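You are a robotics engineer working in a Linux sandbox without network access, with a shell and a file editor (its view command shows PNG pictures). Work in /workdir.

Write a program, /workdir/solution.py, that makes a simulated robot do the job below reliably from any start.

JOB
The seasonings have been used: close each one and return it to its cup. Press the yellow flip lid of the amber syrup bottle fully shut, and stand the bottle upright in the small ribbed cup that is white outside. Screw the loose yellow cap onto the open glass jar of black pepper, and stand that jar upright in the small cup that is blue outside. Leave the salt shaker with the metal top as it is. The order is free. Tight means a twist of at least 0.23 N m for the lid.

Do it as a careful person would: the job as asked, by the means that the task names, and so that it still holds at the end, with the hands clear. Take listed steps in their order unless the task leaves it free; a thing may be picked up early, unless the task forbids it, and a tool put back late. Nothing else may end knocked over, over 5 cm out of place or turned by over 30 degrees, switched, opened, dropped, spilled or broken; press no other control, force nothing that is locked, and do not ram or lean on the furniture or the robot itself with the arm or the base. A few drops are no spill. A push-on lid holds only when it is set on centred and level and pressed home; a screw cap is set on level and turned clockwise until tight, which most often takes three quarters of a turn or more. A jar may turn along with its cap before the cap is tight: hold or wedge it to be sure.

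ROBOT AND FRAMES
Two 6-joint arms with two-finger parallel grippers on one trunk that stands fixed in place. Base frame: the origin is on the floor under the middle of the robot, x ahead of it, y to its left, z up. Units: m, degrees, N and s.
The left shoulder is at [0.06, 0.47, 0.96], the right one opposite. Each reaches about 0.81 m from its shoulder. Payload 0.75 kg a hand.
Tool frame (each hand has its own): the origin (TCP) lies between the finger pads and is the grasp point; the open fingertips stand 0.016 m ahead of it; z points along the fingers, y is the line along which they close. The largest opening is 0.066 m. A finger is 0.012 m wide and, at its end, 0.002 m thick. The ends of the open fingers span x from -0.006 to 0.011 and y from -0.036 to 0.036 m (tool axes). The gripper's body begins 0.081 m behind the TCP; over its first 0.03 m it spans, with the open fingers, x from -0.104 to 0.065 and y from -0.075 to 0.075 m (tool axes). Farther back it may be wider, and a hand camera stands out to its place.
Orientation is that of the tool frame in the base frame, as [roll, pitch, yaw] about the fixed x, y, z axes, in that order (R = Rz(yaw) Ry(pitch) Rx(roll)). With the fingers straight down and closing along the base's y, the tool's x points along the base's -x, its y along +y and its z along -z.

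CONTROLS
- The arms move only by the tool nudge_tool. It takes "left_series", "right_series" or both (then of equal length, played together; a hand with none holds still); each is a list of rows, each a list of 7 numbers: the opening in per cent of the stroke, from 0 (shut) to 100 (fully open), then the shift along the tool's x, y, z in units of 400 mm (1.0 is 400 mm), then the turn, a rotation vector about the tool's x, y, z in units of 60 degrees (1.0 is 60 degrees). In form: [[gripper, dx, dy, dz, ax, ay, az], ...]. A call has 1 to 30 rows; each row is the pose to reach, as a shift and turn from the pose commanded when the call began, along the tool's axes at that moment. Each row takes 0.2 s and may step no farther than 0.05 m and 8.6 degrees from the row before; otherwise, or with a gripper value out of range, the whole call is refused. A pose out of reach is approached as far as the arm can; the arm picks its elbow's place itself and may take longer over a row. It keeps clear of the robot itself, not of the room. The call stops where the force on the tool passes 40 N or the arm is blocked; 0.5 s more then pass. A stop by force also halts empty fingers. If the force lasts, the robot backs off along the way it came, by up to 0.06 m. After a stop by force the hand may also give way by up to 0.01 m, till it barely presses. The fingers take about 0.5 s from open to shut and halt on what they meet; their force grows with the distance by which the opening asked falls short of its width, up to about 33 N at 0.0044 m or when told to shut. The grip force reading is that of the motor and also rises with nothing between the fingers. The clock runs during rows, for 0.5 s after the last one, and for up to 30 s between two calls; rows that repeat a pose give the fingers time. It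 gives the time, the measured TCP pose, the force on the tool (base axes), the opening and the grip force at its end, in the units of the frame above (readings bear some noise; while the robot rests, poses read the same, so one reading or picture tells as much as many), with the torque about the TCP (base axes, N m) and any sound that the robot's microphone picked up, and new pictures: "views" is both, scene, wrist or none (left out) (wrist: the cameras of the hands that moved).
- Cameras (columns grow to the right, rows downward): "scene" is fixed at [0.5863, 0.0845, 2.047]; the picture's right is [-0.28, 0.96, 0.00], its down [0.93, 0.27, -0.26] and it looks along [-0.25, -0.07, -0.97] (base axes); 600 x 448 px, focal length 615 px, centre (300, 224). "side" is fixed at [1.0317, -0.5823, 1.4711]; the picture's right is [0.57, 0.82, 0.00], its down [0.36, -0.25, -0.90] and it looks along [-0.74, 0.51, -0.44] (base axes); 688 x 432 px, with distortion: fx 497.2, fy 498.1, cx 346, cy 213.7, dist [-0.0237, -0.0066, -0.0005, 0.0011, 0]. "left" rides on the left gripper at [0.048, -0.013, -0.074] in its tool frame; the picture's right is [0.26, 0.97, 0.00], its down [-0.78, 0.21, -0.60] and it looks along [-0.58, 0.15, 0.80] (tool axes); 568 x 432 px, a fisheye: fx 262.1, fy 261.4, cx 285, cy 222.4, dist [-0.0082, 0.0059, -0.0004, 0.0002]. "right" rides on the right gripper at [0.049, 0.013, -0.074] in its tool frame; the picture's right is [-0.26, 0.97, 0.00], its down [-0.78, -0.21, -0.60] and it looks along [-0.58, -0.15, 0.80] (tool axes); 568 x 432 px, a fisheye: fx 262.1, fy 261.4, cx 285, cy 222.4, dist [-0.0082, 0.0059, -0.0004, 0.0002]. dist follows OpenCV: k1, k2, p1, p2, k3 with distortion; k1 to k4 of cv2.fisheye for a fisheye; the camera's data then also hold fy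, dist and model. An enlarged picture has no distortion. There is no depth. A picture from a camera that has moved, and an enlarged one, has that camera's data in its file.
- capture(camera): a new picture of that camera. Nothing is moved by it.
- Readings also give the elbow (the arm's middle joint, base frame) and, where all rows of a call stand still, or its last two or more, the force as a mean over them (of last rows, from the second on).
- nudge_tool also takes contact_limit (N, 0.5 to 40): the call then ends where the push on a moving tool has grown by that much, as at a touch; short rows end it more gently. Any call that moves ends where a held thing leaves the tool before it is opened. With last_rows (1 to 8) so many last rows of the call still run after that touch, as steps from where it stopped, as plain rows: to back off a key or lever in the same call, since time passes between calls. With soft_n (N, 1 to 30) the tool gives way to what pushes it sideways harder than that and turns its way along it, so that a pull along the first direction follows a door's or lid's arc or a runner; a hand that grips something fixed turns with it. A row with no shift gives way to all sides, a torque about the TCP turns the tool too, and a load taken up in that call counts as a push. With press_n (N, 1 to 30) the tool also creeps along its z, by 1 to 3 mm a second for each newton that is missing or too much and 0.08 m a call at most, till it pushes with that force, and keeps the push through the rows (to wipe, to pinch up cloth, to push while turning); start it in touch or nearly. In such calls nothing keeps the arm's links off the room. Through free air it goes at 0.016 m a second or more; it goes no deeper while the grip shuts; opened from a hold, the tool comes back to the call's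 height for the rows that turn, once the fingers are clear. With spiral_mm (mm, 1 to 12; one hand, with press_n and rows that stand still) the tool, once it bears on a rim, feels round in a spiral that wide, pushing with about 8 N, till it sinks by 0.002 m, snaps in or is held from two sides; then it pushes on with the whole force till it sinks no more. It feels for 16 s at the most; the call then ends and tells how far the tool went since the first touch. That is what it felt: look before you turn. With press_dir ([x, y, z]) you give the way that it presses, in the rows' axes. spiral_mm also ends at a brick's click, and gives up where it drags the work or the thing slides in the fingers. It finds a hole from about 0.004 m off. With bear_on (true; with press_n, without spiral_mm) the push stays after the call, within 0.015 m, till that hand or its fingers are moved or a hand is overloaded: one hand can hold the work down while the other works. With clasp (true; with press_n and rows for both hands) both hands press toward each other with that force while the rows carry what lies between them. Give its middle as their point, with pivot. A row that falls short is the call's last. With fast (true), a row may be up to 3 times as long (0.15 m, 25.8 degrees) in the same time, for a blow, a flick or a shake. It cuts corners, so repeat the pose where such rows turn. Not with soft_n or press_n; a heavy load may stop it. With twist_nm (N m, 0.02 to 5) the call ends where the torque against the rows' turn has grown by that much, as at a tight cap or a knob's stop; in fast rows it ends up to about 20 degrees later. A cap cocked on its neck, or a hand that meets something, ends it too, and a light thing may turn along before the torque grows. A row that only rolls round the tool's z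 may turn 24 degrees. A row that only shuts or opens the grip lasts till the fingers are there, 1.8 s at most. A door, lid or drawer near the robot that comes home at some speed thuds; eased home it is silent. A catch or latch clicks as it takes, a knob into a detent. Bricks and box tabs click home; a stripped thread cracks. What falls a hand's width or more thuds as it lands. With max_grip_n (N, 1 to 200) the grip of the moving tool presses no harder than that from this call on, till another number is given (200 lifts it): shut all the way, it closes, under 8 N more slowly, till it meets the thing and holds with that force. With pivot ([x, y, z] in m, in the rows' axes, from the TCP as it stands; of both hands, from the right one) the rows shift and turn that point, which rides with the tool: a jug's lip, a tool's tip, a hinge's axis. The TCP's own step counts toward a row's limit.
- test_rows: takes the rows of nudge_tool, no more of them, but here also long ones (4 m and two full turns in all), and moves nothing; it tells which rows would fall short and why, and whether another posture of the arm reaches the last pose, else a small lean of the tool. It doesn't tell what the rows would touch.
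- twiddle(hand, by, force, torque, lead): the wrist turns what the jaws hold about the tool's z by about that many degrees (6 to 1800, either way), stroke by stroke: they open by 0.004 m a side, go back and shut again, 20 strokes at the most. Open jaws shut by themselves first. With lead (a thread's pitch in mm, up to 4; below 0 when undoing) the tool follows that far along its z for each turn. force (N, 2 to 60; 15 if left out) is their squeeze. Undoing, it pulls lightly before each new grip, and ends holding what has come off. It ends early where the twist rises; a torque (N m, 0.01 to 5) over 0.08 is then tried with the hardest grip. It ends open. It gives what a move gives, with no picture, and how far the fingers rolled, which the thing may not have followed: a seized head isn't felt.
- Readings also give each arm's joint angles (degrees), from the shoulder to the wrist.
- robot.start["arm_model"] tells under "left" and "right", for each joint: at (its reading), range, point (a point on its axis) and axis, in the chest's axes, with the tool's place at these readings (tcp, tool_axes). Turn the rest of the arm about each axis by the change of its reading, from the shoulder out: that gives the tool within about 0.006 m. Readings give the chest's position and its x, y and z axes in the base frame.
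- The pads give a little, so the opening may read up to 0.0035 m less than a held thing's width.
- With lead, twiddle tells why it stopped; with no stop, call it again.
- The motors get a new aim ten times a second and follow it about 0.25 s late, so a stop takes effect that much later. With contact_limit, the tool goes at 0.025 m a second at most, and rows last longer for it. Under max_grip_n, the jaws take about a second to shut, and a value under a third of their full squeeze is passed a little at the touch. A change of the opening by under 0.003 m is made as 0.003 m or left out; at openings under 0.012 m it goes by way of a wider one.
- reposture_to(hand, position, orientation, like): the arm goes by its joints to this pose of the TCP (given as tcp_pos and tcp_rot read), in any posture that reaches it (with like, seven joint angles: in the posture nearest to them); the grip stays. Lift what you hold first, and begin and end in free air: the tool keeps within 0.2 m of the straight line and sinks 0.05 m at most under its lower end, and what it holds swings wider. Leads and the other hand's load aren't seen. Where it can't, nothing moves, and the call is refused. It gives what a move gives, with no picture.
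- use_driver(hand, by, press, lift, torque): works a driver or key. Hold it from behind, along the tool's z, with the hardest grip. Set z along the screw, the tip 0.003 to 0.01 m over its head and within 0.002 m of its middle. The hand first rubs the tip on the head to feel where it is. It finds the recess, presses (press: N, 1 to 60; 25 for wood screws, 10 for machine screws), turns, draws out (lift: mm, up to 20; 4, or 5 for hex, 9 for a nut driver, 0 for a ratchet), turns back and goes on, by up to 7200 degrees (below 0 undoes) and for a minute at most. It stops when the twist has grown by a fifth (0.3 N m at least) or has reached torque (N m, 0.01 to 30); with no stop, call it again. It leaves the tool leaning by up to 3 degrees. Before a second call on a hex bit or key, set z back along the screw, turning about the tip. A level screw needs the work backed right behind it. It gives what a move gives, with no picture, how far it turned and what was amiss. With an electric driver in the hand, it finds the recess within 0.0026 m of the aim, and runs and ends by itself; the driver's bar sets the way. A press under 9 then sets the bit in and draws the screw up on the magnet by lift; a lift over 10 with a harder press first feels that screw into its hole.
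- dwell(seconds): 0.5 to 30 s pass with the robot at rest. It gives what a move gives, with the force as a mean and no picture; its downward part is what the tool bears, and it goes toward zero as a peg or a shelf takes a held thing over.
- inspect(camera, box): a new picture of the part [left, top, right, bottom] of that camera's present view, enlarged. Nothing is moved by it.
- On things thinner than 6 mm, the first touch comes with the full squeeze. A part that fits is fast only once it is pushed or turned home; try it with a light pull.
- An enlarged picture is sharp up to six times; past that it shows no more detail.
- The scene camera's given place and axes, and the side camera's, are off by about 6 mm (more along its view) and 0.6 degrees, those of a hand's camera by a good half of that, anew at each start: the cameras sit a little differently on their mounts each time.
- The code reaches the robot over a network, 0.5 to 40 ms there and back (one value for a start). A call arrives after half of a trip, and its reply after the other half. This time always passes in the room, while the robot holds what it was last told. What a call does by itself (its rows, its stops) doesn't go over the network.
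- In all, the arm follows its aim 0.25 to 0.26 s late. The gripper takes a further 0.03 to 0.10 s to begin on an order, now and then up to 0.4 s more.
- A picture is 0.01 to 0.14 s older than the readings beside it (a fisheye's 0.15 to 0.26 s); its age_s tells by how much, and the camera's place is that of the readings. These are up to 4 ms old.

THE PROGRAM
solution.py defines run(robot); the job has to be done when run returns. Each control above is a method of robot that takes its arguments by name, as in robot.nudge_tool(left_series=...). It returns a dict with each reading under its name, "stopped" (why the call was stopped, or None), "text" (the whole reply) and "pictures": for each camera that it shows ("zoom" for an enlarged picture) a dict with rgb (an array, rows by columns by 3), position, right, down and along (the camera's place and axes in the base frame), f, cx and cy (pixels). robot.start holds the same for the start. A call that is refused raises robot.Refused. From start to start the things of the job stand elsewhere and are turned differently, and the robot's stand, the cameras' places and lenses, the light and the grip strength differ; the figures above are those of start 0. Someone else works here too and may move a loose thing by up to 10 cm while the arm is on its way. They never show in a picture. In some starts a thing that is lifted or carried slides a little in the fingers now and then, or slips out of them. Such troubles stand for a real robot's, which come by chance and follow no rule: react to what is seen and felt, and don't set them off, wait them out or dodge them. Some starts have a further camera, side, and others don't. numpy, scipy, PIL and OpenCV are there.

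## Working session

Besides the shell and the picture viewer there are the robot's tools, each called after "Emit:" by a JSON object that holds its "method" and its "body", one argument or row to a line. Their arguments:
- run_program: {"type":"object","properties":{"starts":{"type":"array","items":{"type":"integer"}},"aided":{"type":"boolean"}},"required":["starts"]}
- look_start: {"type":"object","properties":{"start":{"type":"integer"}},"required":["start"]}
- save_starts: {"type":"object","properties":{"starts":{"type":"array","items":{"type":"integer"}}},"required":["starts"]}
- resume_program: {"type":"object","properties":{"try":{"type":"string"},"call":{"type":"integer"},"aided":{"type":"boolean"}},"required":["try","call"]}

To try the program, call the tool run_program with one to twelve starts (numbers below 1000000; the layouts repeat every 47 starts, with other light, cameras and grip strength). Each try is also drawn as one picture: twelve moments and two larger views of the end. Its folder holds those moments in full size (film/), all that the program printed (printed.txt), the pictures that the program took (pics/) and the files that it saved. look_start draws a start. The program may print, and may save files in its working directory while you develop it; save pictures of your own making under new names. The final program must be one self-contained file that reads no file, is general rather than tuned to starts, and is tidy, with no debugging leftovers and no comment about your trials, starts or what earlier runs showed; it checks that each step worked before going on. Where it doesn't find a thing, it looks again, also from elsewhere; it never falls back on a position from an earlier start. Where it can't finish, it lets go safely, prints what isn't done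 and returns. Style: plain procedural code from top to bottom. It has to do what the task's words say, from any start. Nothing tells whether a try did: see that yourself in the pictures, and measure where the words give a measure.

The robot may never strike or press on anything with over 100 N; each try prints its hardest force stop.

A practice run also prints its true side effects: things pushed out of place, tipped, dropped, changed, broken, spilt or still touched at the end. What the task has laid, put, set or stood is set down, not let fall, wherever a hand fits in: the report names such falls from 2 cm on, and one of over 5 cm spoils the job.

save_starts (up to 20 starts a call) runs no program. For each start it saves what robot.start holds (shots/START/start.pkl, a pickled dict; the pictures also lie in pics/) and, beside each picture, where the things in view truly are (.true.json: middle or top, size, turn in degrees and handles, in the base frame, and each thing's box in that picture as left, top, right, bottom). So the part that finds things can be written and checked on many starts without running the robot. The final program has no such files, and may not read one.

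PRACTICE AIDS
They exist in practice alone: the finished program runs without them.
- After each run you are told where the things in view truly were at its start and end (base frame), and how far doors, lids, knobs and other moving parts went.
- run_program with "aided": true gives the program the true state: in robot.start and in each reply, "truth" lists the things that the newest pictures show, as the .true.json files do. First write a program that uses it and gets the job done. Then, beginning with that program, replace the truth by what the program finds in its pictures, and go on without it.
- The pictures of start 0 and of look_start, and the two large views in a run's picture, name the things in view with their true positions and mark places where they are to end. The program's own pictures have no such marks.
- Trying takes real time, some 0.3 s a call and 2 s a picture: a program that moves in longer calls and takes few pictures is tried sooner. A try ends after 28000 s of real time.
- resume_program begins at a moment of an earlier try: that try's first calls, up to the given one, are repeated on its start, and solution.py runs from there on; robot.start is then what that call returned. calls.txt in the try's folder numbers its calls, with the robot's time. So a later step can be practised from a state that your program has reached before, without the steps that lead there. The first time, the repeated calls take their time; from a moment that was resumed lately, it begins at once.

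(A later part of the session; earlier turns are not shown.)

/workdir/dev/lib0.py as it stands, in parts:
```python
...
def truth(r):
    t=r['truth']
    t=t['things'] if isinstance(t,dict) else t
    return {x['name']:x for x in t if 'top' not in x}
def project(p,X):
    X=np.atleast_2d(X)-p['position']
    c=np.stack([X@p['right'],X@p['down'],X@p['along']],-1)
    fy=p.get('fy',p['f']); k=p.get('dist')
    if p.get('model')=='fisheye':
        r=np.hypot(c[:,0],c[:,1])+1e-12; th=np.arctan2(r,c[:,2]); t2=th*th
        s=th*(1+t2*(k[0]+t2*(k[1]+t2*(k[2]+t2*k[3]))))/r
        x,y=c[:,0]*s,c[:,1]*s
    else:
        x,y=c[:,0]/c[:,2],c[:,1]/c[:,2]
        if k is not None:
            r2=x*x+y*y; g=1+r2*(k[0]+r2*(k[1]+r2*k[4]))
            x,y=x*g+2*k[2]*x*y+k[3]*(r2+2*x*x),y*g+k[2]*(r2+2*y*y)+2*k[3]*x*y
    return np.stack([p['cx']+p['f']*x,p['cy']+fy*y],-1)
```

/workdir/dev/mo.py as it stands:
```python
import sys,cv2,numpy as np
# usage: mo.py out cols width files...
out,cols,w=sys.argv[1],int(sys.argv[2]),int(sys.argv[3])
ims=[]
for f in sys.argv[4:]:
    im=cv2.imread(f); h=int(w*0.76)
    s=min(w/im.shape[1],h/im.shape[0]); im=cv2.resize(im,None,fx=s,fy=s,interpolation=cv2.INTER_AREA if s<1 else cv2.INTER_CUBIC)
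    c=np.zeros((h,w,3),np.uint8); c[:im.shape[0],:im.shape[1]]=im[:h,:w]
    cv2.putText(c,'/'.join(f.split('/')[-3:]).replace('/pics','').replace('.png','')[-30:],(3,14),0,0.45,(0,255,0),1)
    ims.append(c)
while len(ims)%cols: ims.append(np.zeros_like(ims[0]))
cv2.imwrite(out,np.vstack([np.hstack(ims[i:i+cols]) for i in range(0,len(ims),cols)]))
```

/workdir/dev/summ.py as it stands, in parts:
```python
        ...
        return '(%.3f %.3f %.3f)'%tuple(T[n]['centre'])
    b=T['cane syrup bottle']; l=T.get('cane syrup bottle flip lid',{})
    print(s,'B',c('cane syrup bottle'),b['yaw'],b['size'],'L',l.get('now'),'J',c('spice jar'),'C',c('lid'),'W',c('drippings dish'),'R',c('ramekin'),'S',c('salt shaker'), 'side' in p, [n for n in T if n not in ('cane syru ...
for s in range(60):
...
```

```bash
cd /workdir; ls runs/006_start0/pics | grep png | tr '\n' ' '; P=runs/006_start0/pics; python3 dev/mo.py dev/a.png 3 640 $P/002_zoom.png $P/003_zoom.png $P/004_zoom.png $P/005_zoom.png $P/006_zoom.png $P/007_zoom.png; df -h /workdir | tail -1; du -sh runs/006_start0
```

```text
000_left.png 000_right.png 000_scene.png 000_side.png 001_side.png 002_zoom.png 003_zoom.png 004_zoom.png 005_zoom.png 006_zoom.png 007_zoom.png 009_left.png 011_left.png 014_left.png 017_left.png 020_left.png 022_left.png 025_left.png 028_left.png 030_left.png 032_left.png 035_left.png 037_left.png 040_left.png 042_left.png 045_left.png 047_left.png 049_left.png 052_left.png 055_left.png 057_right.png 060_right.png 062_right.png 065_right.png 068_right.png 070_right.png 073_right.png 076_right.png 078_right.png 080_right.png 083_right.png 085_right.png 088_right.png 090_right.png 093_right.png 095_right.png 097_right.png 100_right.png 102_right.png /dev/vda        252G  1.9G   80G   3% /
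56M	runs/006_start0
```

View /workdir/dev/a.png

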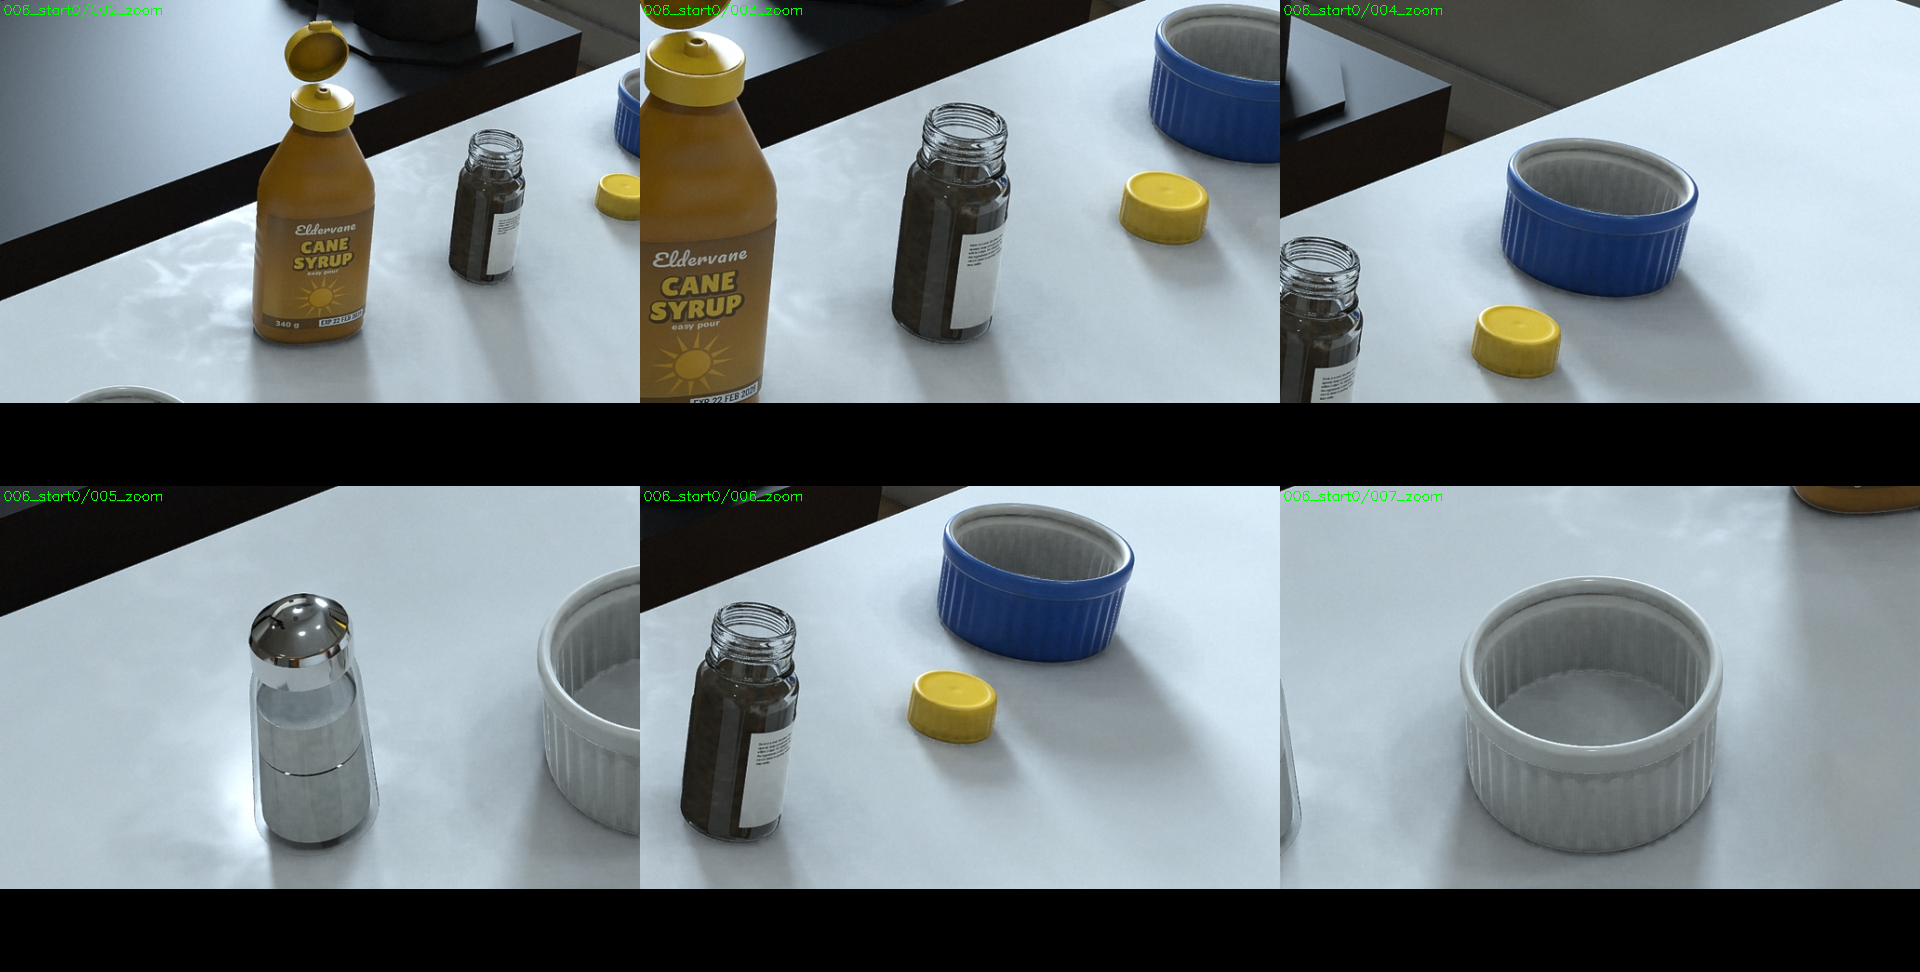

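```bash
cd /workdir; ls -l --time-style=full-iso runs/006_start*/solution.py runs/006_start*/film.png | awk '{print $7,$9}'
cat > dev/ov.py <<'E'
import sys,pickle,cv2,numpy as np
sys.path.insert(0,'/workdir/dev')
from lib0 import project,truth
L=pickle.load(open(sys.argv[1]+'/log.pkl','rb'))
T=truth(L[0][1]); hand=sys.argv[2]
ims=[]
a=np.linspace(0,2*np.pi,60)
for tag,r in L:
    if tag!='view' or hand not in r['pictures']: continue
    p=r['pictures'][hand]; im=p['rgb'][:,:,::-1].copy()
    for n,t in T.items():
        if 'size' not in t: continue
        for z in t['foot_top_z']:
            rr=t['size'][0]/2 if 'syrup' not in n else 0.018
            X=np.c_[t['centre'][0]+rr*np.cos(a),t['centre'][1]+rr*np.sin(a),z+0*a]
            cv2.polylines(im,[np.int32(project(p,X)*16)],True,(0,0,255),1,cv2.LINE_AA,4)
    ims.append(cv2.resize(im,None,fx=0.85,fy=0.85,interpolation=cv2.INTER_AREA))
ims=[ims[i] for i in (0,1,2,3,6,8,11,12,13,14,15,17)]
cv2.imwrite('dev/a.png',np.vstack([np.hstack(ims[i:i+4]) for i in range(0,12,4)]))
E
python3 dev/ov.py runs/006_start0 left
```

```text
00:00:00.000000000 runs/006_start0/film.png
19:47:13.180438762 runs/006_start0/solution.py
00:00:00.000000000 runs/006_start37/film.png
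19:47:15.888362387 runs/006_start37/solution.py
00:00:00.000000000 runs/006_start5/film.png
19:47:13.926959115 runs/006_start5/solution.py
```

View /workdir/dev/a.png

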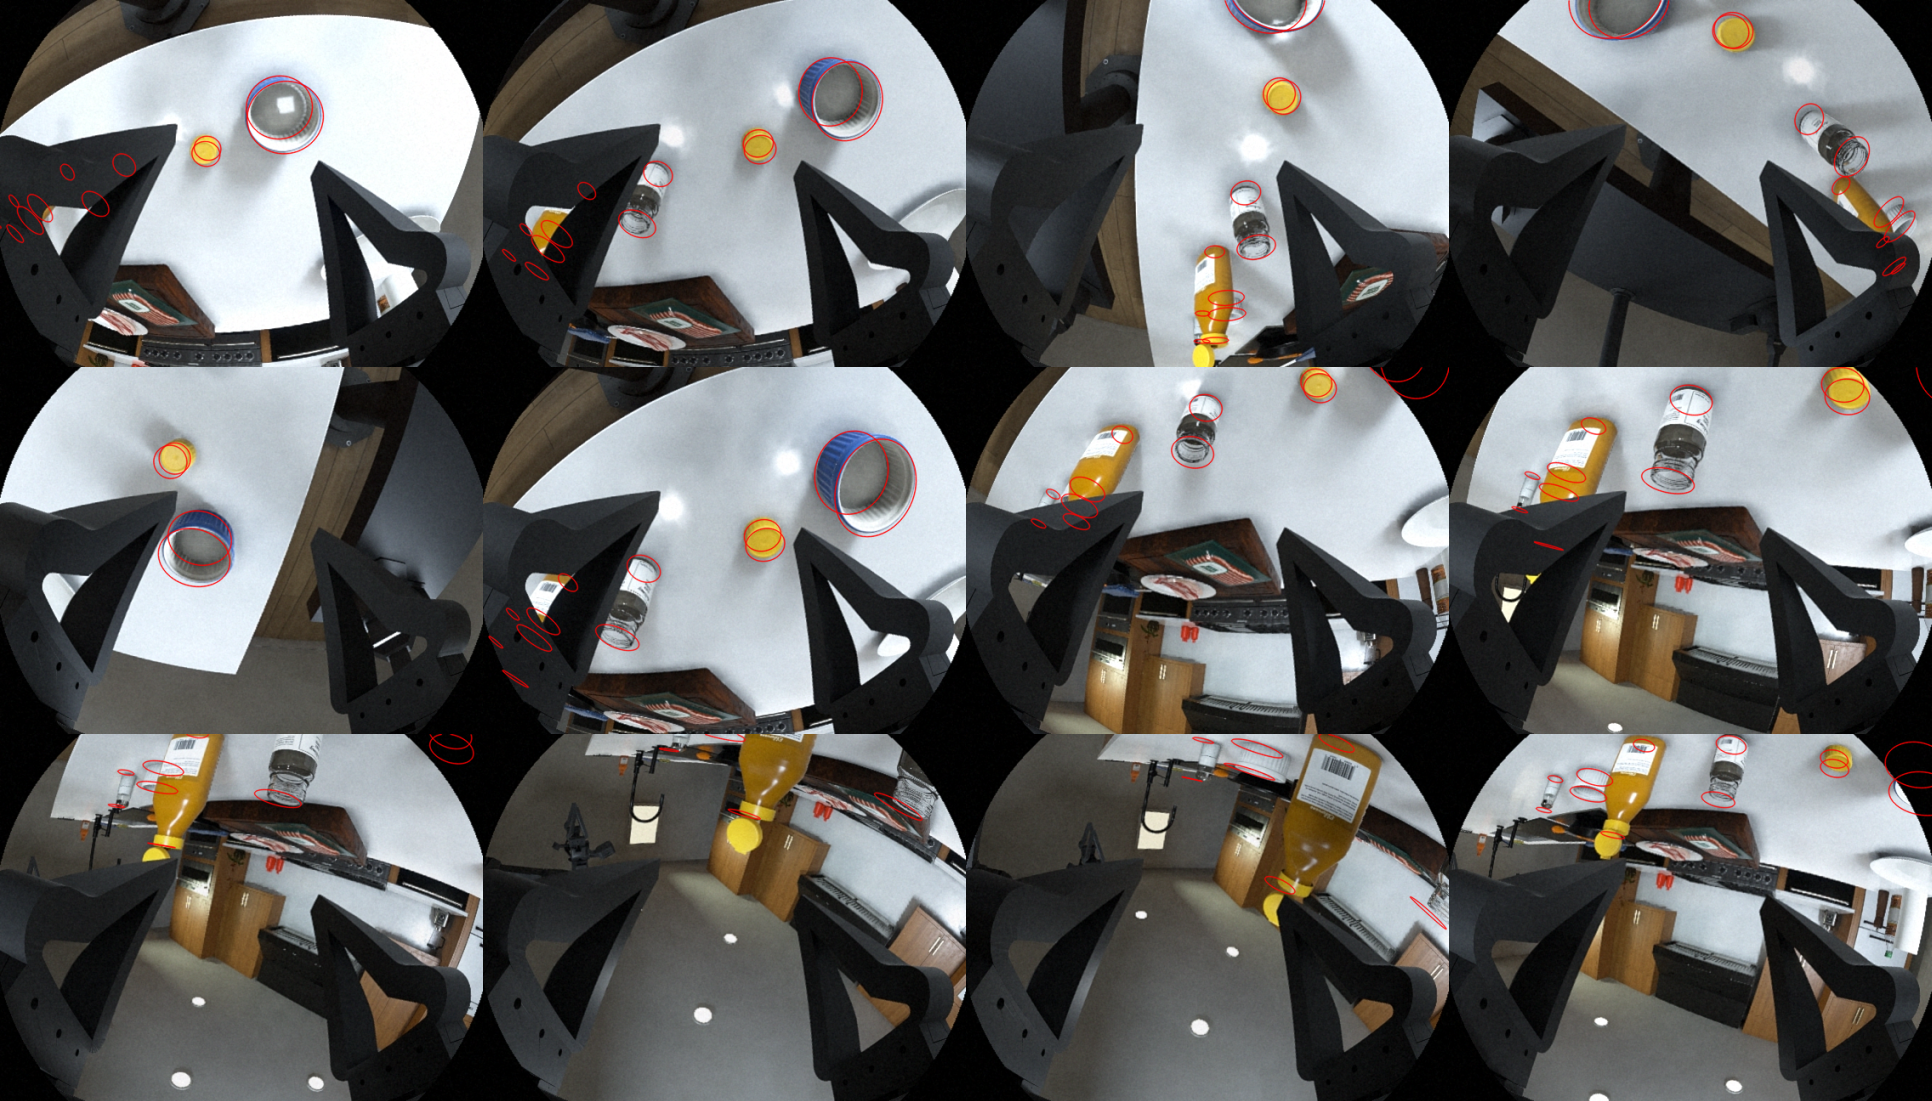

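```bash
cd /workdir; cat > dev/rect.py <<'E'
import sys,pickle,cv2,numpy as np
sys.path.insert(0,'/workdir/dev')
from lib0 import project,truth
L=pickle.load(open('runs/006_start0/log.pkl','rb'))
T=truth(L[0][1]); ims=[]
for name,w,h,src in (('cane syrup bottle',50,230,'cane syrup bottle'),('spice jar',35,230,'spice jar'),('lid',35,230,'lid'),('drippings dish',55,230,'drippings dish'),('salt shaker',35,230,'salt shaker')):
    p=[r for t,r in L if t==src][0]['pictures']['zoom']
    c=np.array(T[name]['centre']); c[2]=0.915
    d=c-p['position']; d[2]=0; d/=np.linalg.norm(d); u=np.cross(d,[0,0,1])
    k=4.5
    xs=np.arange(-w*k,w*k)/k/1000; zs=(h-np.arange((h+25)*k)/k)/1000
    X=c+xs[None,:,None]*u+zs[:,None,None]*np.array([0,0,1])
    uv=project(p,X.reshape(-1,3)).reshape(len(zs),len(xs),2).astype(np.float32)
    im=cv2.remap(p['rgb'][:,:,::-1].copy(),uv[...,0],uv[...,1],cv2.INTER_CUBIC)
    o=im.copy()
    for z in range(-20,h,10):
        y=int((h-z)*k); cv2.line(o,(0,y),(im.shape[1],y),(0,0,255),1); cv2.putText(im,str(z),(0,y-2),0,0.4,(0,0,255),1)
    for x in range(-w//10*10,w+1,10):
        cv2.line(o,(int((x+w)*k),0),(int((x+w)*k),im.shape[0]),(0,255,0) if x==0 else (0,0,255),1)
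    ims.append(cv2.addWeighted(im,0.7,o,0.3,0))
    print(name,np.degrees(np.arctan2(d[1],d[0])))
cv2.imwrite('dev/a.png',np.hstack(ims))
E
python3 dev/rect.py
```

```text
cane syrup bottle 136.28827780439156
spice jar 128.63165205726202
lid 123.07835722343262
drippings dish 145.07018846821208
salt shaker 156.944622598081
```

View /workdir/dev/a.png

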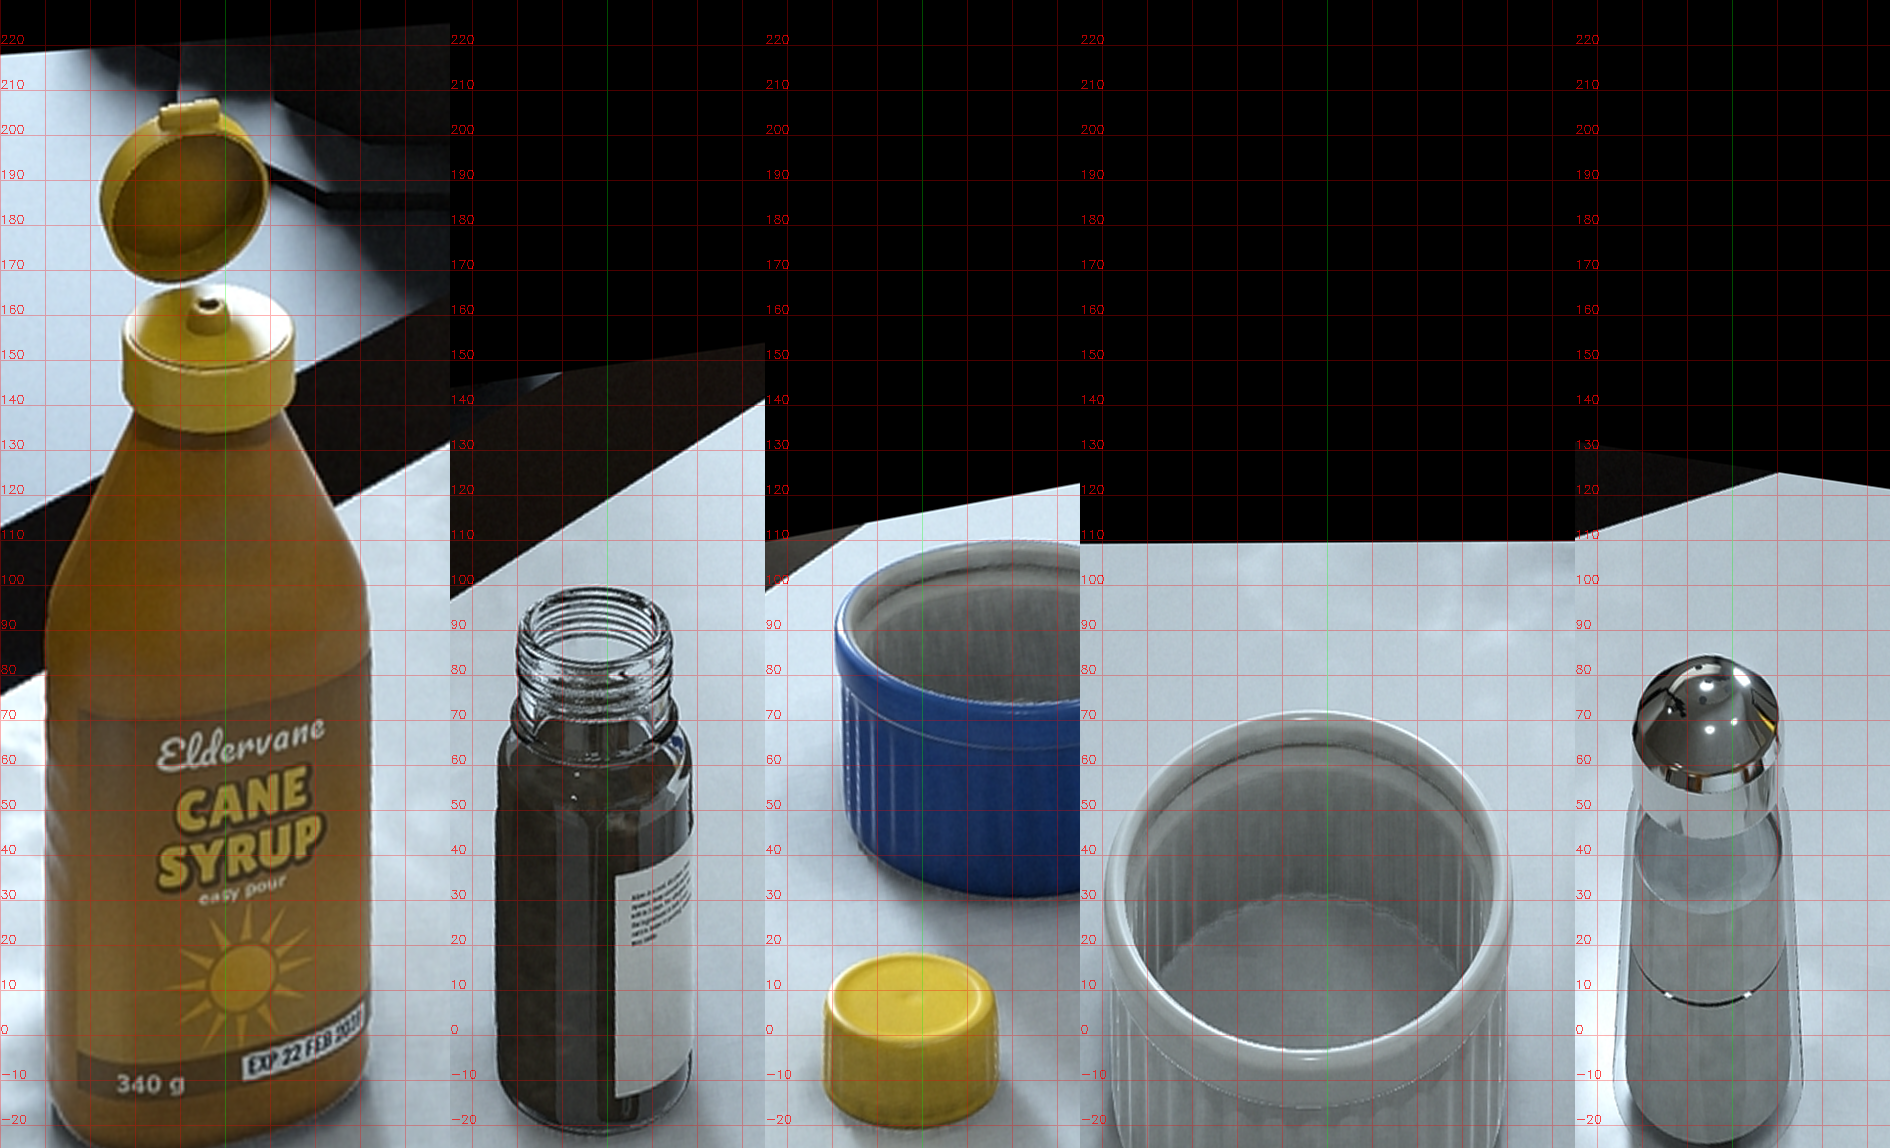

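```bash
cd /workdir; cat > dev/fit0.py <<'E'
import sys,pickle,cv2,numpy as np
sys.path.insert(0,'/workdir/dev')
from lib0 import project,truth,Rot,rotm
A=np.linspace(0,2*np.pi,48,endpoint=False)
def ring(z,a,b=None,n=2):
    b=a if b is None else b
    c,s=np.cos(A),np.sin(A)
    return np.c_[a*np.sign(c)*abs(c)**(2/n),b*np.sign(s)*abs(s)**(2/n),z+0*A]/1000
def part(*r): return np.vstack([ring(*x) for x in r])
MOD={'lid':[part((0,19.3),(16,19.2),(18,17.8))],
 'ramekin':[part((0,41.5),(3,43),(38,44.3),(43,45),(45,44.5),(46,43))],
 'spice jar':[part((0,19.5),(3,21.5),(71,21.5),(78,18)),part((78,17),(99,17))],
 'cane syrup bottle':[part((0,32,19,2.6),(5,36,23,2.6),(100,36,23,2.6),(110,34.5,22.5,2.6),(152,16,16)),part((153,19),(165,19))],
 'salt shaker':[part((0,19),(4,21),(62,17.5),(76,16.3),(84,11),(88,3))]}
MOD['drippings dish']=MOD['ramekin']
def hull(cpos,P):
    d=P-cpos; ax=d.mean(0); ax/=np.linalg.norm(ax)
    u=np.cross(ax,[0.3,0.5,0.8]); u/=np.linalg.norm(u); v=np.cross(ax,u)
    t=np.c_[d@u,d@v]/(d@ax)[:,None]
    i=cv2.convexHull(t.astype(np.float32)*1000,returnPoints=False)[:,0]; i=np.r_[i,i[0]]
    s=np.r_[0,np.cumsum(np.linalg.norm(np.diff(t[i],axis=0),axis=1))]
    n=int(np.clip(s[-1]*262/3,24,200)); k=(np.arange(n)+.5)*s[-1]/n
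    return np.stack([np.interp(k,s,P[i,j]) for j in range(3)],1)
def camof(p,x):
    R=Rot.from_rotvec(x[:3]).as_matrix(); q=dict(p)
    for k in('right','down','along'): q[k]=R@p[k]
    q['position']=p['position']+x[3:6]
    return q
def samples(p,T,fmask):
    parts=[]
    for n,t in T.items():
        if n not in MOD: continue
        R=Rot.from_euler('z',t['yaw'],degrees=True).as_matrix(); c=np.array([*t['centre'][:2],0.915])
        for P in MOD[n]:
            X=hull(p['position'],P@R.T+c); parts.append((n,np.linalg.norm(c-p['position']),X,project(p,X)))
    out=[]
    for i,(n,d,X,uv) in enumerate(parts):
        tg=np.roll(uv,-1,0)-np.roll(uv,1,0); nr=np.c_[tg[:,1],-tg[:,0]]; nr/=np.linalg.norm(nr,axis=1)[:,None]
        if np.sum(nr*(uv-uv.mean(0)))<0: nr=-nr
        ok=(uv[:,0]>4)&(uv[:,0]<563)&(uv[:,1]>4)&(uv[:,1]<427)
        ok&=~fmask[np.clip(uv[:,1],0,431).astype(int),np.clip(uv[:,0],0,567).astype(int)]
        for j,(n2,d2,X2,uv2) in enumerate(parts):
            if j!=i and d2<=d: ok&=np.array([cv2.pointPolygonTest(uv2.astype(np.float32),(float(a),float(b)),True)<-1.5 for a,b in uv])
        w=0.3 if n in('salt shaker',) else 1
        out.append((X[ok],uv[ok],nr[ok],np.full(ok.sum(),w)))
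    return [np.concatenate(x) for x in zip(*out)]
def fit(p,T,fmask):
    lab=cv2.cvtColor(cv2.GaussianBlur(p['rgb'],(0,0),0.7).astype(np.float32)/255,cv2.COLOR_RGB2Lab)*np.float32([0.7,1.3,1.3])
    gx=cv2.Sobel(lab,cv2.CV_32F,1,0)/8; gy=cv2.Sobel(lab,cv2.CV_32F,0,1)/8
    def ev(uv,nr):
        u=uv.astype(np.float32)
        a=cv2.remap(gx,u[...,0],u[...,1],cv2.INTER_LINEAR); b=cv2.remap(gy,u[...,0],u[...,1],cv2.INTER_LINEAR)
        gn=np.linalg.norm(a*nr[:,None,0,None]+b*nr[:,None,1,None],axis=2); gt=np.linalg.norm(a*nr[:,None,1,None]-b*nr[:,None,0,None],axis=2)
        return np.maximum(gn-gt,0)
    def jac(x,X,nr):
        u0=project(camof(p,x),X)
        return np.stack([((project(camof(p,x+np.eye(6)[k]*1e-5),X)-u0)*nr).sum(1)/1e-5 for k in range(6)],1)
    x=np.zeros(6); sig=np.r_[[0.05]*3,[0.012]*3]; rng=np.random.default_rng(0)
    X,uv,nr,w=samples(p,T,fmask)
    if len(X)<60: return None
    # coarse: random search
    u0=uv; J2=np.stack([(project(camof(p,np.eye(6)[k]*1e-5),X)-u0)/1e-5 for k in range(6)],2)
    mu=np.zeros(6); C=np.diag(sig**2)*0.4
    for it in range(12):
        D=rng.multivariate_normal(mu,C,1200)
        e=ev(u0[:,None]+np.einsum('nak,mk->nma',J2,D),nr); s=(w[:,None]*e/(e+4)).sum(0)-0.5*((D/sig)**2).sum(1)
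        b=D[np.argsort(-s)[:40]]; mu=b.mean(0); C=0.7*np.cov(b.T)+0.3*C*0.6
    x=mu
    o=np.arange(-5,5.01,0.25)
    for sg in (2,1.5,1,1,0.8,0.8):
        X,uv,nr,w=samples(camof(p,x),T,fmask); J=jac(x,X,nr)
        e=ev(uv[:,None]+o[None,:,None]*nr[:,None],nr)
        pk=np.zeros_like(e); pk[:,1:-1]=e[:,1:-1]*((e[:,1:-1]>=e[:,:-2])&(e[:,1:-1]>e[:,2:]))
        pk=pk**2/(pk**2+4); dx=np.zeros(6)
        for _ in range(5):
            g=pk*np.exp(-0.5*((o-(J@dx)[:,None])/sg)**2); m=(g*o).sum(1)/(g.sum(1)+1e-9); W=w*g.sum(1)/(g.sum(1)+0.2)
            H=J.T@(W[:,None]*J)+np.diag(1/sig**2); dx=np.linalg.solve(H,J.T@(W*m)-x/sig**2)
        x=x+dx
    return x,np.sqrt(np.diag(np.linalg.inv(H))),W.sum()/w.sum(),(X,uv,m,W)
if __name__=='__main__':
  np.set_printoptions(precision=1,suppress=True,linewidth=200)
  res=[]
  for run in sys.argv[1:]:
    L=pickle.load(open(run+'/log.pkl','rb')); T={}
    for t,r in L:
        if 'truth' in r: T.update(truth(r))
    for hand in('left','right'):
        V=[r for t,r in L if t=='view' and hand in r['pictures']]
        mx=np.percentile([r['pictures'][hand]['rgb'].mean(2) for r in V],90,axis=0)
        fm=cv2.morphologyEx((mx<115).astype(np.uint8),cv2.MORPH_OPEN,np.ones((3,3))); fm[:120,60:500]=0; fm[:,230:350]=0
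        fm=cv2.dilate(fm,np.ones((7,7)))>0
        ims=[]
        for i,r in enumerate(V):
            p=r['pictures'][hand]; f=fit(p,T,fm)
            if f is None: continue
            x,sd,q,(X,uv,m,W)=f
            tcp=np.array(r[hand+'_tcp_pos']); dt=p['position']+x[3:]+Rot.from_rotvec(x[:3]).apply(tcp-p['position'])-tcp
            print(run[-7:],hand,i,'rot',np.degrees(x[:3]),'tcp',dt*1000,'sd %.1f %.1f'%(np.degrees(sd[:3]).max(),sd[3:].max()*1000),'q %.2f'%q,len(X),np.round(r[hand+'_joint angles']))
            res.append((run,hand,i,x,sd,q,r[hand+'_joint angles'],tcp,r[hand+'_tcp_rot'],{k:v for k,v in p.items() if k!='rgb'}))
            im=p['rgb'][:,:,::-1].copy()
            for a,b in zip(uv,W): cv2.circle(im,tuple(np.int32(a*16)),12,(0,255,0) if b>0.25 else (0,0,255),-1,cv2.LINE_AA,4)
            ims.append(im)
        ims=(ims+ims)[:18]
        cv2.imwrite(f'dev/f_{run[-2:]}_{hand}.png',np.vstack([np.hstack(ims[i:i+3]) for i in range(0,18,3)]))
  pickle.dump(res,open('dev/poses.pkl','wb'))
E
time python3 dev/fit0.py runs/006_start0 runs/006_start5 runs/006_start37 > dev/o.txt; grep -v t37 dev/o.txt | cut -c3-
```

```text
tart0 left 0 rot [ 2.9 -0.7  1.1] tcp [ 0.5 -9.8 -0.6] sd 0.6 2.7 q 0.79 131 [ 25.  10.   0.  63.  -0. 107.  -0.]
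tart0 left 1 rot [ 0.4 -1.   0.4] tcp [ 0.7 -0.3 -2.8] sd 0.3 1.2 q 0.77 187 [ 35.  18.   0.  58.   0. 104.   0.]
tart0 left 2 rot [ 1.4 -0.6  0.6] tcp [-0.6 -2.1 -2. ] sd 0.2 0.6 q 0.71 285 [ 35.  18.   0.  59.  -0. 104. -60.]
tart0 left 3 rot [ 2.5 -1.1  0.7] tcp [-2.8 -2.9  0.4] sd 0.2 0.8 q 0.72 223 [  35.   18.    0.   59.    0.  104. -120.]
tart0 left 4 rot [ 0.4 -1.1  0.4] tcp [ 0.7  0.3 -3.4] sd 0.3 1.3 q 0.78 182 [ 35.  17.   0.  59.  -0. 104.   0.]
tart0 left 5 rot [ 1.  -0.8  0.6] tcp [ 3.7 -1.  -0.3] sd 0.3 1.2 q 0.74 200 [ 35.  17.   0.  59.   0. 104.  60.]
tart0 left 6 rot [ 0.7 -0.9  0.4] tcp [3.2 2.4 2. ] sd 0.8 3.9 q 0.79 131 [ 35.  18.   0.  59.  -0. 104. 120.]
tart0 left 7 rot [ 0.4 -0.9  0.4] tcp [ 1.2 -0.1 -2.6] sd 0.3 1.2 q 0.78 188 [ 35.  18.   0.  58.   0. 104.  -0.]
tart0 left 8 rot [1.8 0.4 0.3] tcp [ 3.8 -4.1 -0.3] sd 0.3 0.8 q 0.76 228 [35. 16.  0. 73. -0. 91.  0.]
tart0 left 9 rot [1.3 0.2 0.1] tcp [ 3.  -1.7  0.3] sd 0.4 1.4 q 0.78 158 [29. -3.  0. 97.  0. 86. -0.]
tart0 left 10 rot [ 1.2 -0.1  0.1] tcp [ 2.9 -2.2 -0.4] sd 0.4 1.3 q 0.77 194 [ 21.  24.   0.  56.   0. 100.   0.]
tart0 left 11 rot [ 0.7 -0.9  0.3] tcp [-0.3 -1.8  0.5] sd 0.3 1.1 q 0.72 192 [40. 11.  0. 64. -0. 75. -0.]
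tart0 left 12 rot [ 0.8 -0.8 -0.6] tcp [-0.2 -3.7 -0.2] sd 0.2 0.7 q 0.73 243 [40.  1.  0. 97. -0. 37.  0.]
tart0 left 13 rot [ 0.6 -0.9 -1.3] tcp [-1.7 -5.2 -0.8] sd 0.2 0.9 q 0.65 217 [ 43. -12.   0. 121.   6.   1.  -6.]
tart0 left 14 rot [ 0.8  0.3 -1.8] tcp [-3.6 -6.3  3.2] sd 0.3 1.0 q 0.62 151 [ 53.  -4.   0. 126.  -0. -33.   0.]
tart0 left 15 rot [ 0.8 -0.1 -1.7] tcp [-7.1 -6.2  2.6] sd 0.2 0.8 q 0.63 276 [ 59.   8.   0. 124.   0. -41.   0.]
tart0 left 16 rot [ 1.4  0.3 -0.5] tcp [ 0.5 -4.9  6.7] sd 0.2 1.0 q 0.66 245 [59. -1.  0. 93. -0. 29.  0.]
tart0 left 17 rot [ 0.3 -0.3 -0.8] tcp [ 4.2 -2.9  4.4] sd 0.2 1.2 q 0.66 249 [ 63. -19.   0. 111. -46.  42.  56.]
tart0 right 0 rot [ 3.8 -1.  -3.7] tcp [ 1.8 -6.9 -1.5] sd 0.5 2.5 q 0.60 162 [ 26.  10.   0.  63.  -0. 107.   0.]
tart0 right 1 rot [-3.6  1.7  1.3] tcp [1.8 6.7 6.3] sd 0.6 2.4 q 0.42 173 [ 35.  17.   0.  59.   0. 104.  -0.]
tart0 right 2 rot [ 2.3 -0.9 -5.4] tcp [-2.9  1.2  2. ] sd 0.1 0.5 q 0.71 310 [ 35.  18.   0.  58.  -0. 104. -60.]
tart0 right 3 rot [-0.9  0.1 -5.6] tcp [ 0.8 10.7 10. ] sd 0.4 1.5 q 0.71 137 [  35.   18.    0.   59.   -0.  104. -120.]
tart0 right 4 rot [-0.9 -1.9 -3.1] tcp [-4.5  8.8 -3.6] sd 0.5 2.6 q 0.51 140 [ 35.  17.   0.  59.   0. 104.   0.]
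tart0 right 5 rot [ 2.9 -1.6 -5.2] tcp [-4.2  1.   0.7] sd 0.2 1.2 q 0.71 221 [ 35.  17.   0.  58.   0. 104.  60.]
tart0 right 6 rot [ 2.4 -1.  -3.1] tcp [-2.4 -2.4  2. ] sd 1.1 5.0 q 0.74 111 [ 35.  17.   0.  59.   0. 104. 120.]
tart0 right 7 rot [-1.8 -2.  -3.9] tcp [-5.1 12.4 -4.1] sd 0.5 2.3 q 0.50 141 [ 35.  17.   0.  59.   0. 104.  -0.]
tart0 right 8 rot [ 1.5 -0.   1.2] tcp [-10.1 -12.7  12.4] sd 0.4 1.4 q 0.45 197 [35. 16.  0. 73.  0. 91. -0.]
tart0 right 9 rot [ 3.1 -1.1 -3.2] tcp [ 0.6 -6.1  0.7] sd 0.6 3.0 q 0.52 135 [30. -3.  0. 97.  0. 85.  0.]
tart0 right 10 rot [ 2.4 -2.1 -5.5] tcp [-2.8  0.8  0.4] sd 0.2 0.8 q 0.70 227 [ 21.  24.   0.  56.   0. 100.  -0.]
tart0 right 11 rot [ 4.5  0.7 -4.7] tcp [-5.4  1.9  4.7] sd 0.1 0.5 q 0.72 325 [40. 11.  0. 64. -0. 75.  0.]
tart0 right 12 rot [ 5.5  1.4 -4.2] tcp [-5.9 -0.3  5. ] sd 0.1 0.5 q 0.71 375 [39.  1.  0. 97.  0. 37. -0.]
tart0 right 13 rot [ 6.3  2.7 -2. ] tcp [-4.6 -5.2  6.3] sd 0.2 0.8 q 0.68 250 [ 43. -12.   0. 121.  -5.   0.   5.]
tart0 right 14 rot [ 6.5  1.3 -0.3] tcp [-10.4  -8.1  -0.5] sd 0.4 1.6 q 0.59 129 [ 53.  -3.   0. 127.  -0. -33.  -0.]
tart0 right 15 rot [ 5.   3.8 -1.6] tcp [-7.9 -4.2  5.5] sd 0.5 2.1 q 0.67 222 [ 59.   8.   0. 124.   0. -41.  -0.]
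tart0 right 16 rot [ 4.6  4.4 -3.1] tcp [-6.6  0.4  9.4] sd 0.4 1.5 q 0.69 240 [59. -1.  0. 93.  0. 28. -0.]
tart0 right 17 rot [ 6.2  2.6 -1.4] tcp [-12.1   2.3   1.3] sd 0.2 1.3 q 0.71 322 [ 63. -18.   0. 111. -45.  42.  55.]
tart5 left 0 rot [ 1.1 -2.1 -1.8] tcp [9.7 0.2 7.1] sd 1.3 6.3 q 0.77 90 [ 25.  10.   0.  63.  -0. 107.  -0.]
tart5 left 1 rot [ 0.3 -1.9 -2.2] tcp [ 7.5 -2.6 11.1] sd 0.8 3.4 q 0.75 122 [ 35.  18.   0.  58.   0. 104.  -0.]
tart5 left 2 rot [ 0.7 -3.9 -1.9] tcp [ 3.3 -7.2  1.6] sd 0.2 0.9 q 0.69 242 [ 35.  18.   0.  59.  -0. 104. -60.]
tart5 left 3 rot [ 0.8 -3.8 -1.8] tcp [-0.2 -9.   0.5] sd 0.3 1.4 q 0.68 121 [  35.   18.    0.   58.   -0.  104. -120.]
tart5 left 4 rot [ 0.6 -4.2 -1.7] tcp [ 2.  -4.2  3.5] sd 0.7 2.7 q 0.76 125 [ 35.  17.   0.  59.   0. 104.   0.]
tart5 left 5 rot [ 0.9 -4.4 -1.6] tcp [-0.6 -1.8  2.2] sd 0.4 1.5 q 0.72 173 [ 35.  17.   0.  59.   0. 104.  60.]
tart5 left 7 rot [ 0.3 -1.1 -2.3] tcp [ 9.5 -2.3 13.6] sd 0.8 3.1 q 0.76 124 [ 35.  18.   0.  59.   0. 104.  -0.]
tart5 left 8 rot [ 0.4 -5.2 -2.7] tcp [ 0.2 -3.4  1.4] sd 0.8 2.6 q 0.76 109 [35. 16.  0. 74.  0. 91. -0.]
tart5 left 9 rot [ 1.2 -4.3 -2.8] tcp [ 4.9 -1.5  2.2] sd 1.4 6.2 q 0.79 54 [30. -3.  0. 97. -0. 86.  0.]
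tart5 left 10 rot [ 2.5 -3.4 -1.8] tcp [ 3.4 -3.5  3.8] sd 0.6 2.2 q 0.78 148 [ 21.  24.   0.  56.   0. 100.  -0.]
tart5 left 11 rot [ 0.4 -4.9 -1.5] tcp [-1.6 -2.7  7.3] sd 0.2 1.0 q 0.65 214 [39. 11.  0. 64.  0. 75. -0.]
tart5 left 12 rot [ 1.1 -5.  -2.6] tcp [-4.6 -7.   9.4] sd 0.2 0.6 q 0.68 230 [39.  1.  0. 96.  0. 37.  0.]
tart5 left 13 rot [ 0.8 -4.3 -2.8] tcp [-9.5 -3.1 13.6] sd 0.3 1.5 q 0.61 152 [ 43. -12.   0. 122.  -4.   0.   4.]
tart5 left 14 rot [-0.4 -3.9 -3.2] tcp [-18.7  -7.4  13.5] sd 0.6 2.2 q 0.62 97 [ 52.  -3.   0. 127.  -1. -34.   1.]
tart5 left 15 rot [-0.7 -4.8 -3.5] tcp [-22.9  -8.5  10.3] sd 0.2 0.9 q 0.61 203 [ 59.   8.   0. 123.  -1. -41.   0.]
tart5 left 16 rot [-0.6 -4.9 -2.4] tcp [-8.  -6.4 11.4] sd 0.2 1.1 q 0.66 192 [59. -1.  0. 93. -0. 29.  0.]
tart5 left 17 rot [ 0.2 -4.3 -4. ] tcp [-11.   -9.   12.5] sd 0.2 1.3 q 0.69 221 [ 63. -18.   0. 111. -46.  42.  56.]
tart5 left 18 rot [ 2.5 -2.   0.2] tcp [1.5 1.  6.2] sd 1.0 7.8 q 0.71 52 [ -1. -20.   0.  93.   0. 107.  -1.]
tart5 right 0 rot [ 6.   3.4 -0.2] tcp [0.8 3.5 5.2] sd 1.0 4.6 q 0.60 126 [ 25.  10.   0.  63.  -0. 106.  -0.]
tart5 right 1 rot [5.3 3.5 1.5] tcp [ 0.3 -0.3  1.4] sd 0.2 0.8 q 0.66 226 [ 35.  18.   0.  58.   0. 104.  -0.]
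tart5 right 2 rot [5.4 3.7 1.4] tcp [-5.   1.   2.3] sd 0.1 0.5 q 0.56 332 [ 35.  18.   0.  58.  -0. 104. -60.]
tart5 right 3 rot [4.2 4.1 1.5] tcp [-7.8 -0.  11.5] sd 0.1 0.5 q 0.67 249 [  35.   18.    0.   59.    0.  104. -120.]
tart5 right 4 rot [5.2 3.7 1.4] tcp [0.7 0.3 1.7] sd 0.2 0.8 q 0.67 223 [ 35.  18.   0.  59.   0. 104.   0.]
tart5 right 5 rot [5.  3.1 1.5] tcp [-0.7 -4.8  1.3] sd 0.2 0.8 q 0.59 309 [ 35.  17.   0.  59.  -0. 104.  60.]
tart5 right 6 rot [4.7 2.6 1.5] tcp [-6.4 -7.2 -0.6] sd 0.7 2.9 q 0.76 103 [ 35.  17.   0.  59.   0. 104. 120.]
tart5 right 7 rot [5.1 3.6 1.5] tcp [0.3 0.4 1.7] sd 0.2 0.9 q 0.65 221 [ 35.  17.   0.  58.  -0. 104.   0.]
tart5 right 8 rot [5.  4.1 0.3] tcp [1.2 2.5 1.9] sd 0.2 0.7 q 0.64 247 [35. 16.  0. 73.  0. 91. -0.]
tart5 right 9 rot [ 5.4  3.1 -0.4] tcp [0.6 5.5 2.2] sd 0.4 2.1 q 0.67 192 [29. -3.  0. 97.  0. 86. -0.]
tart5 right 10 rot [4.5 1.1 0.7] tcp [-1.5  3.9  4.7] sd 0.2 0.9 q 0.58 241 [ 21.  24.   0.  56.  -0. 100.   0.]
tart5 right 11 rot [4.1 3.4 1.3] tcp [ 1.4 -1.6  4.3] sd 0.1 0.5 q 0.65 300 [40. 11.  0. 64. -0. 75.  0.]
tart5 right 12 rot [ 4.1  3.2 -1.2] tcp [ 6.8 -6.6  3.8] sd 0.1 0.3 q 0.63 327 [39.  1.  0. 96.  0. 37. -0.]
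tart5 right 13 rot [ 3.1  3.  -3.4] tcp [  8.9 -10.6   3.1] sd 0.1 0.5 q 0.66 249 [ 44. -12.   0. 121.  -9.   1.   9.]
tart5 right 14 rot [-1.5  0.5 -6. ] tcp [ -1.4 -20.9  -3.8] sd 0.5 1.4 q 0.42 160 [ 53.  -3.   0. 127.  -1. -34.   0.]
tart5 right 15 rot [ 1.8 -1.  -4.6] tcp [  5.7 -23.4  -3.5] sd 0.3 1.0 q 0.42 206 [ 59.   8.   0. 124.  -1. -41.   0.]
tart5 right 16 rot [ 2.6  3.5 -0.9] tcp [ 7.9 -7.3  5. ] sd 0.3 1.1 q 0.64 211 [59. -1.  0. 93.  1. 28. -0.]
tart5 right 17 rot [ 1.9  4.4 -1.9] tcp [  6.2 -11.1  -3.5] sd 0.2 1.0 q 0.65 349 [ 63. -19.   0. 111. -46.  42.  55.]
real	0m45.880s
user	0m46.628s
sys	0m1.140s
```

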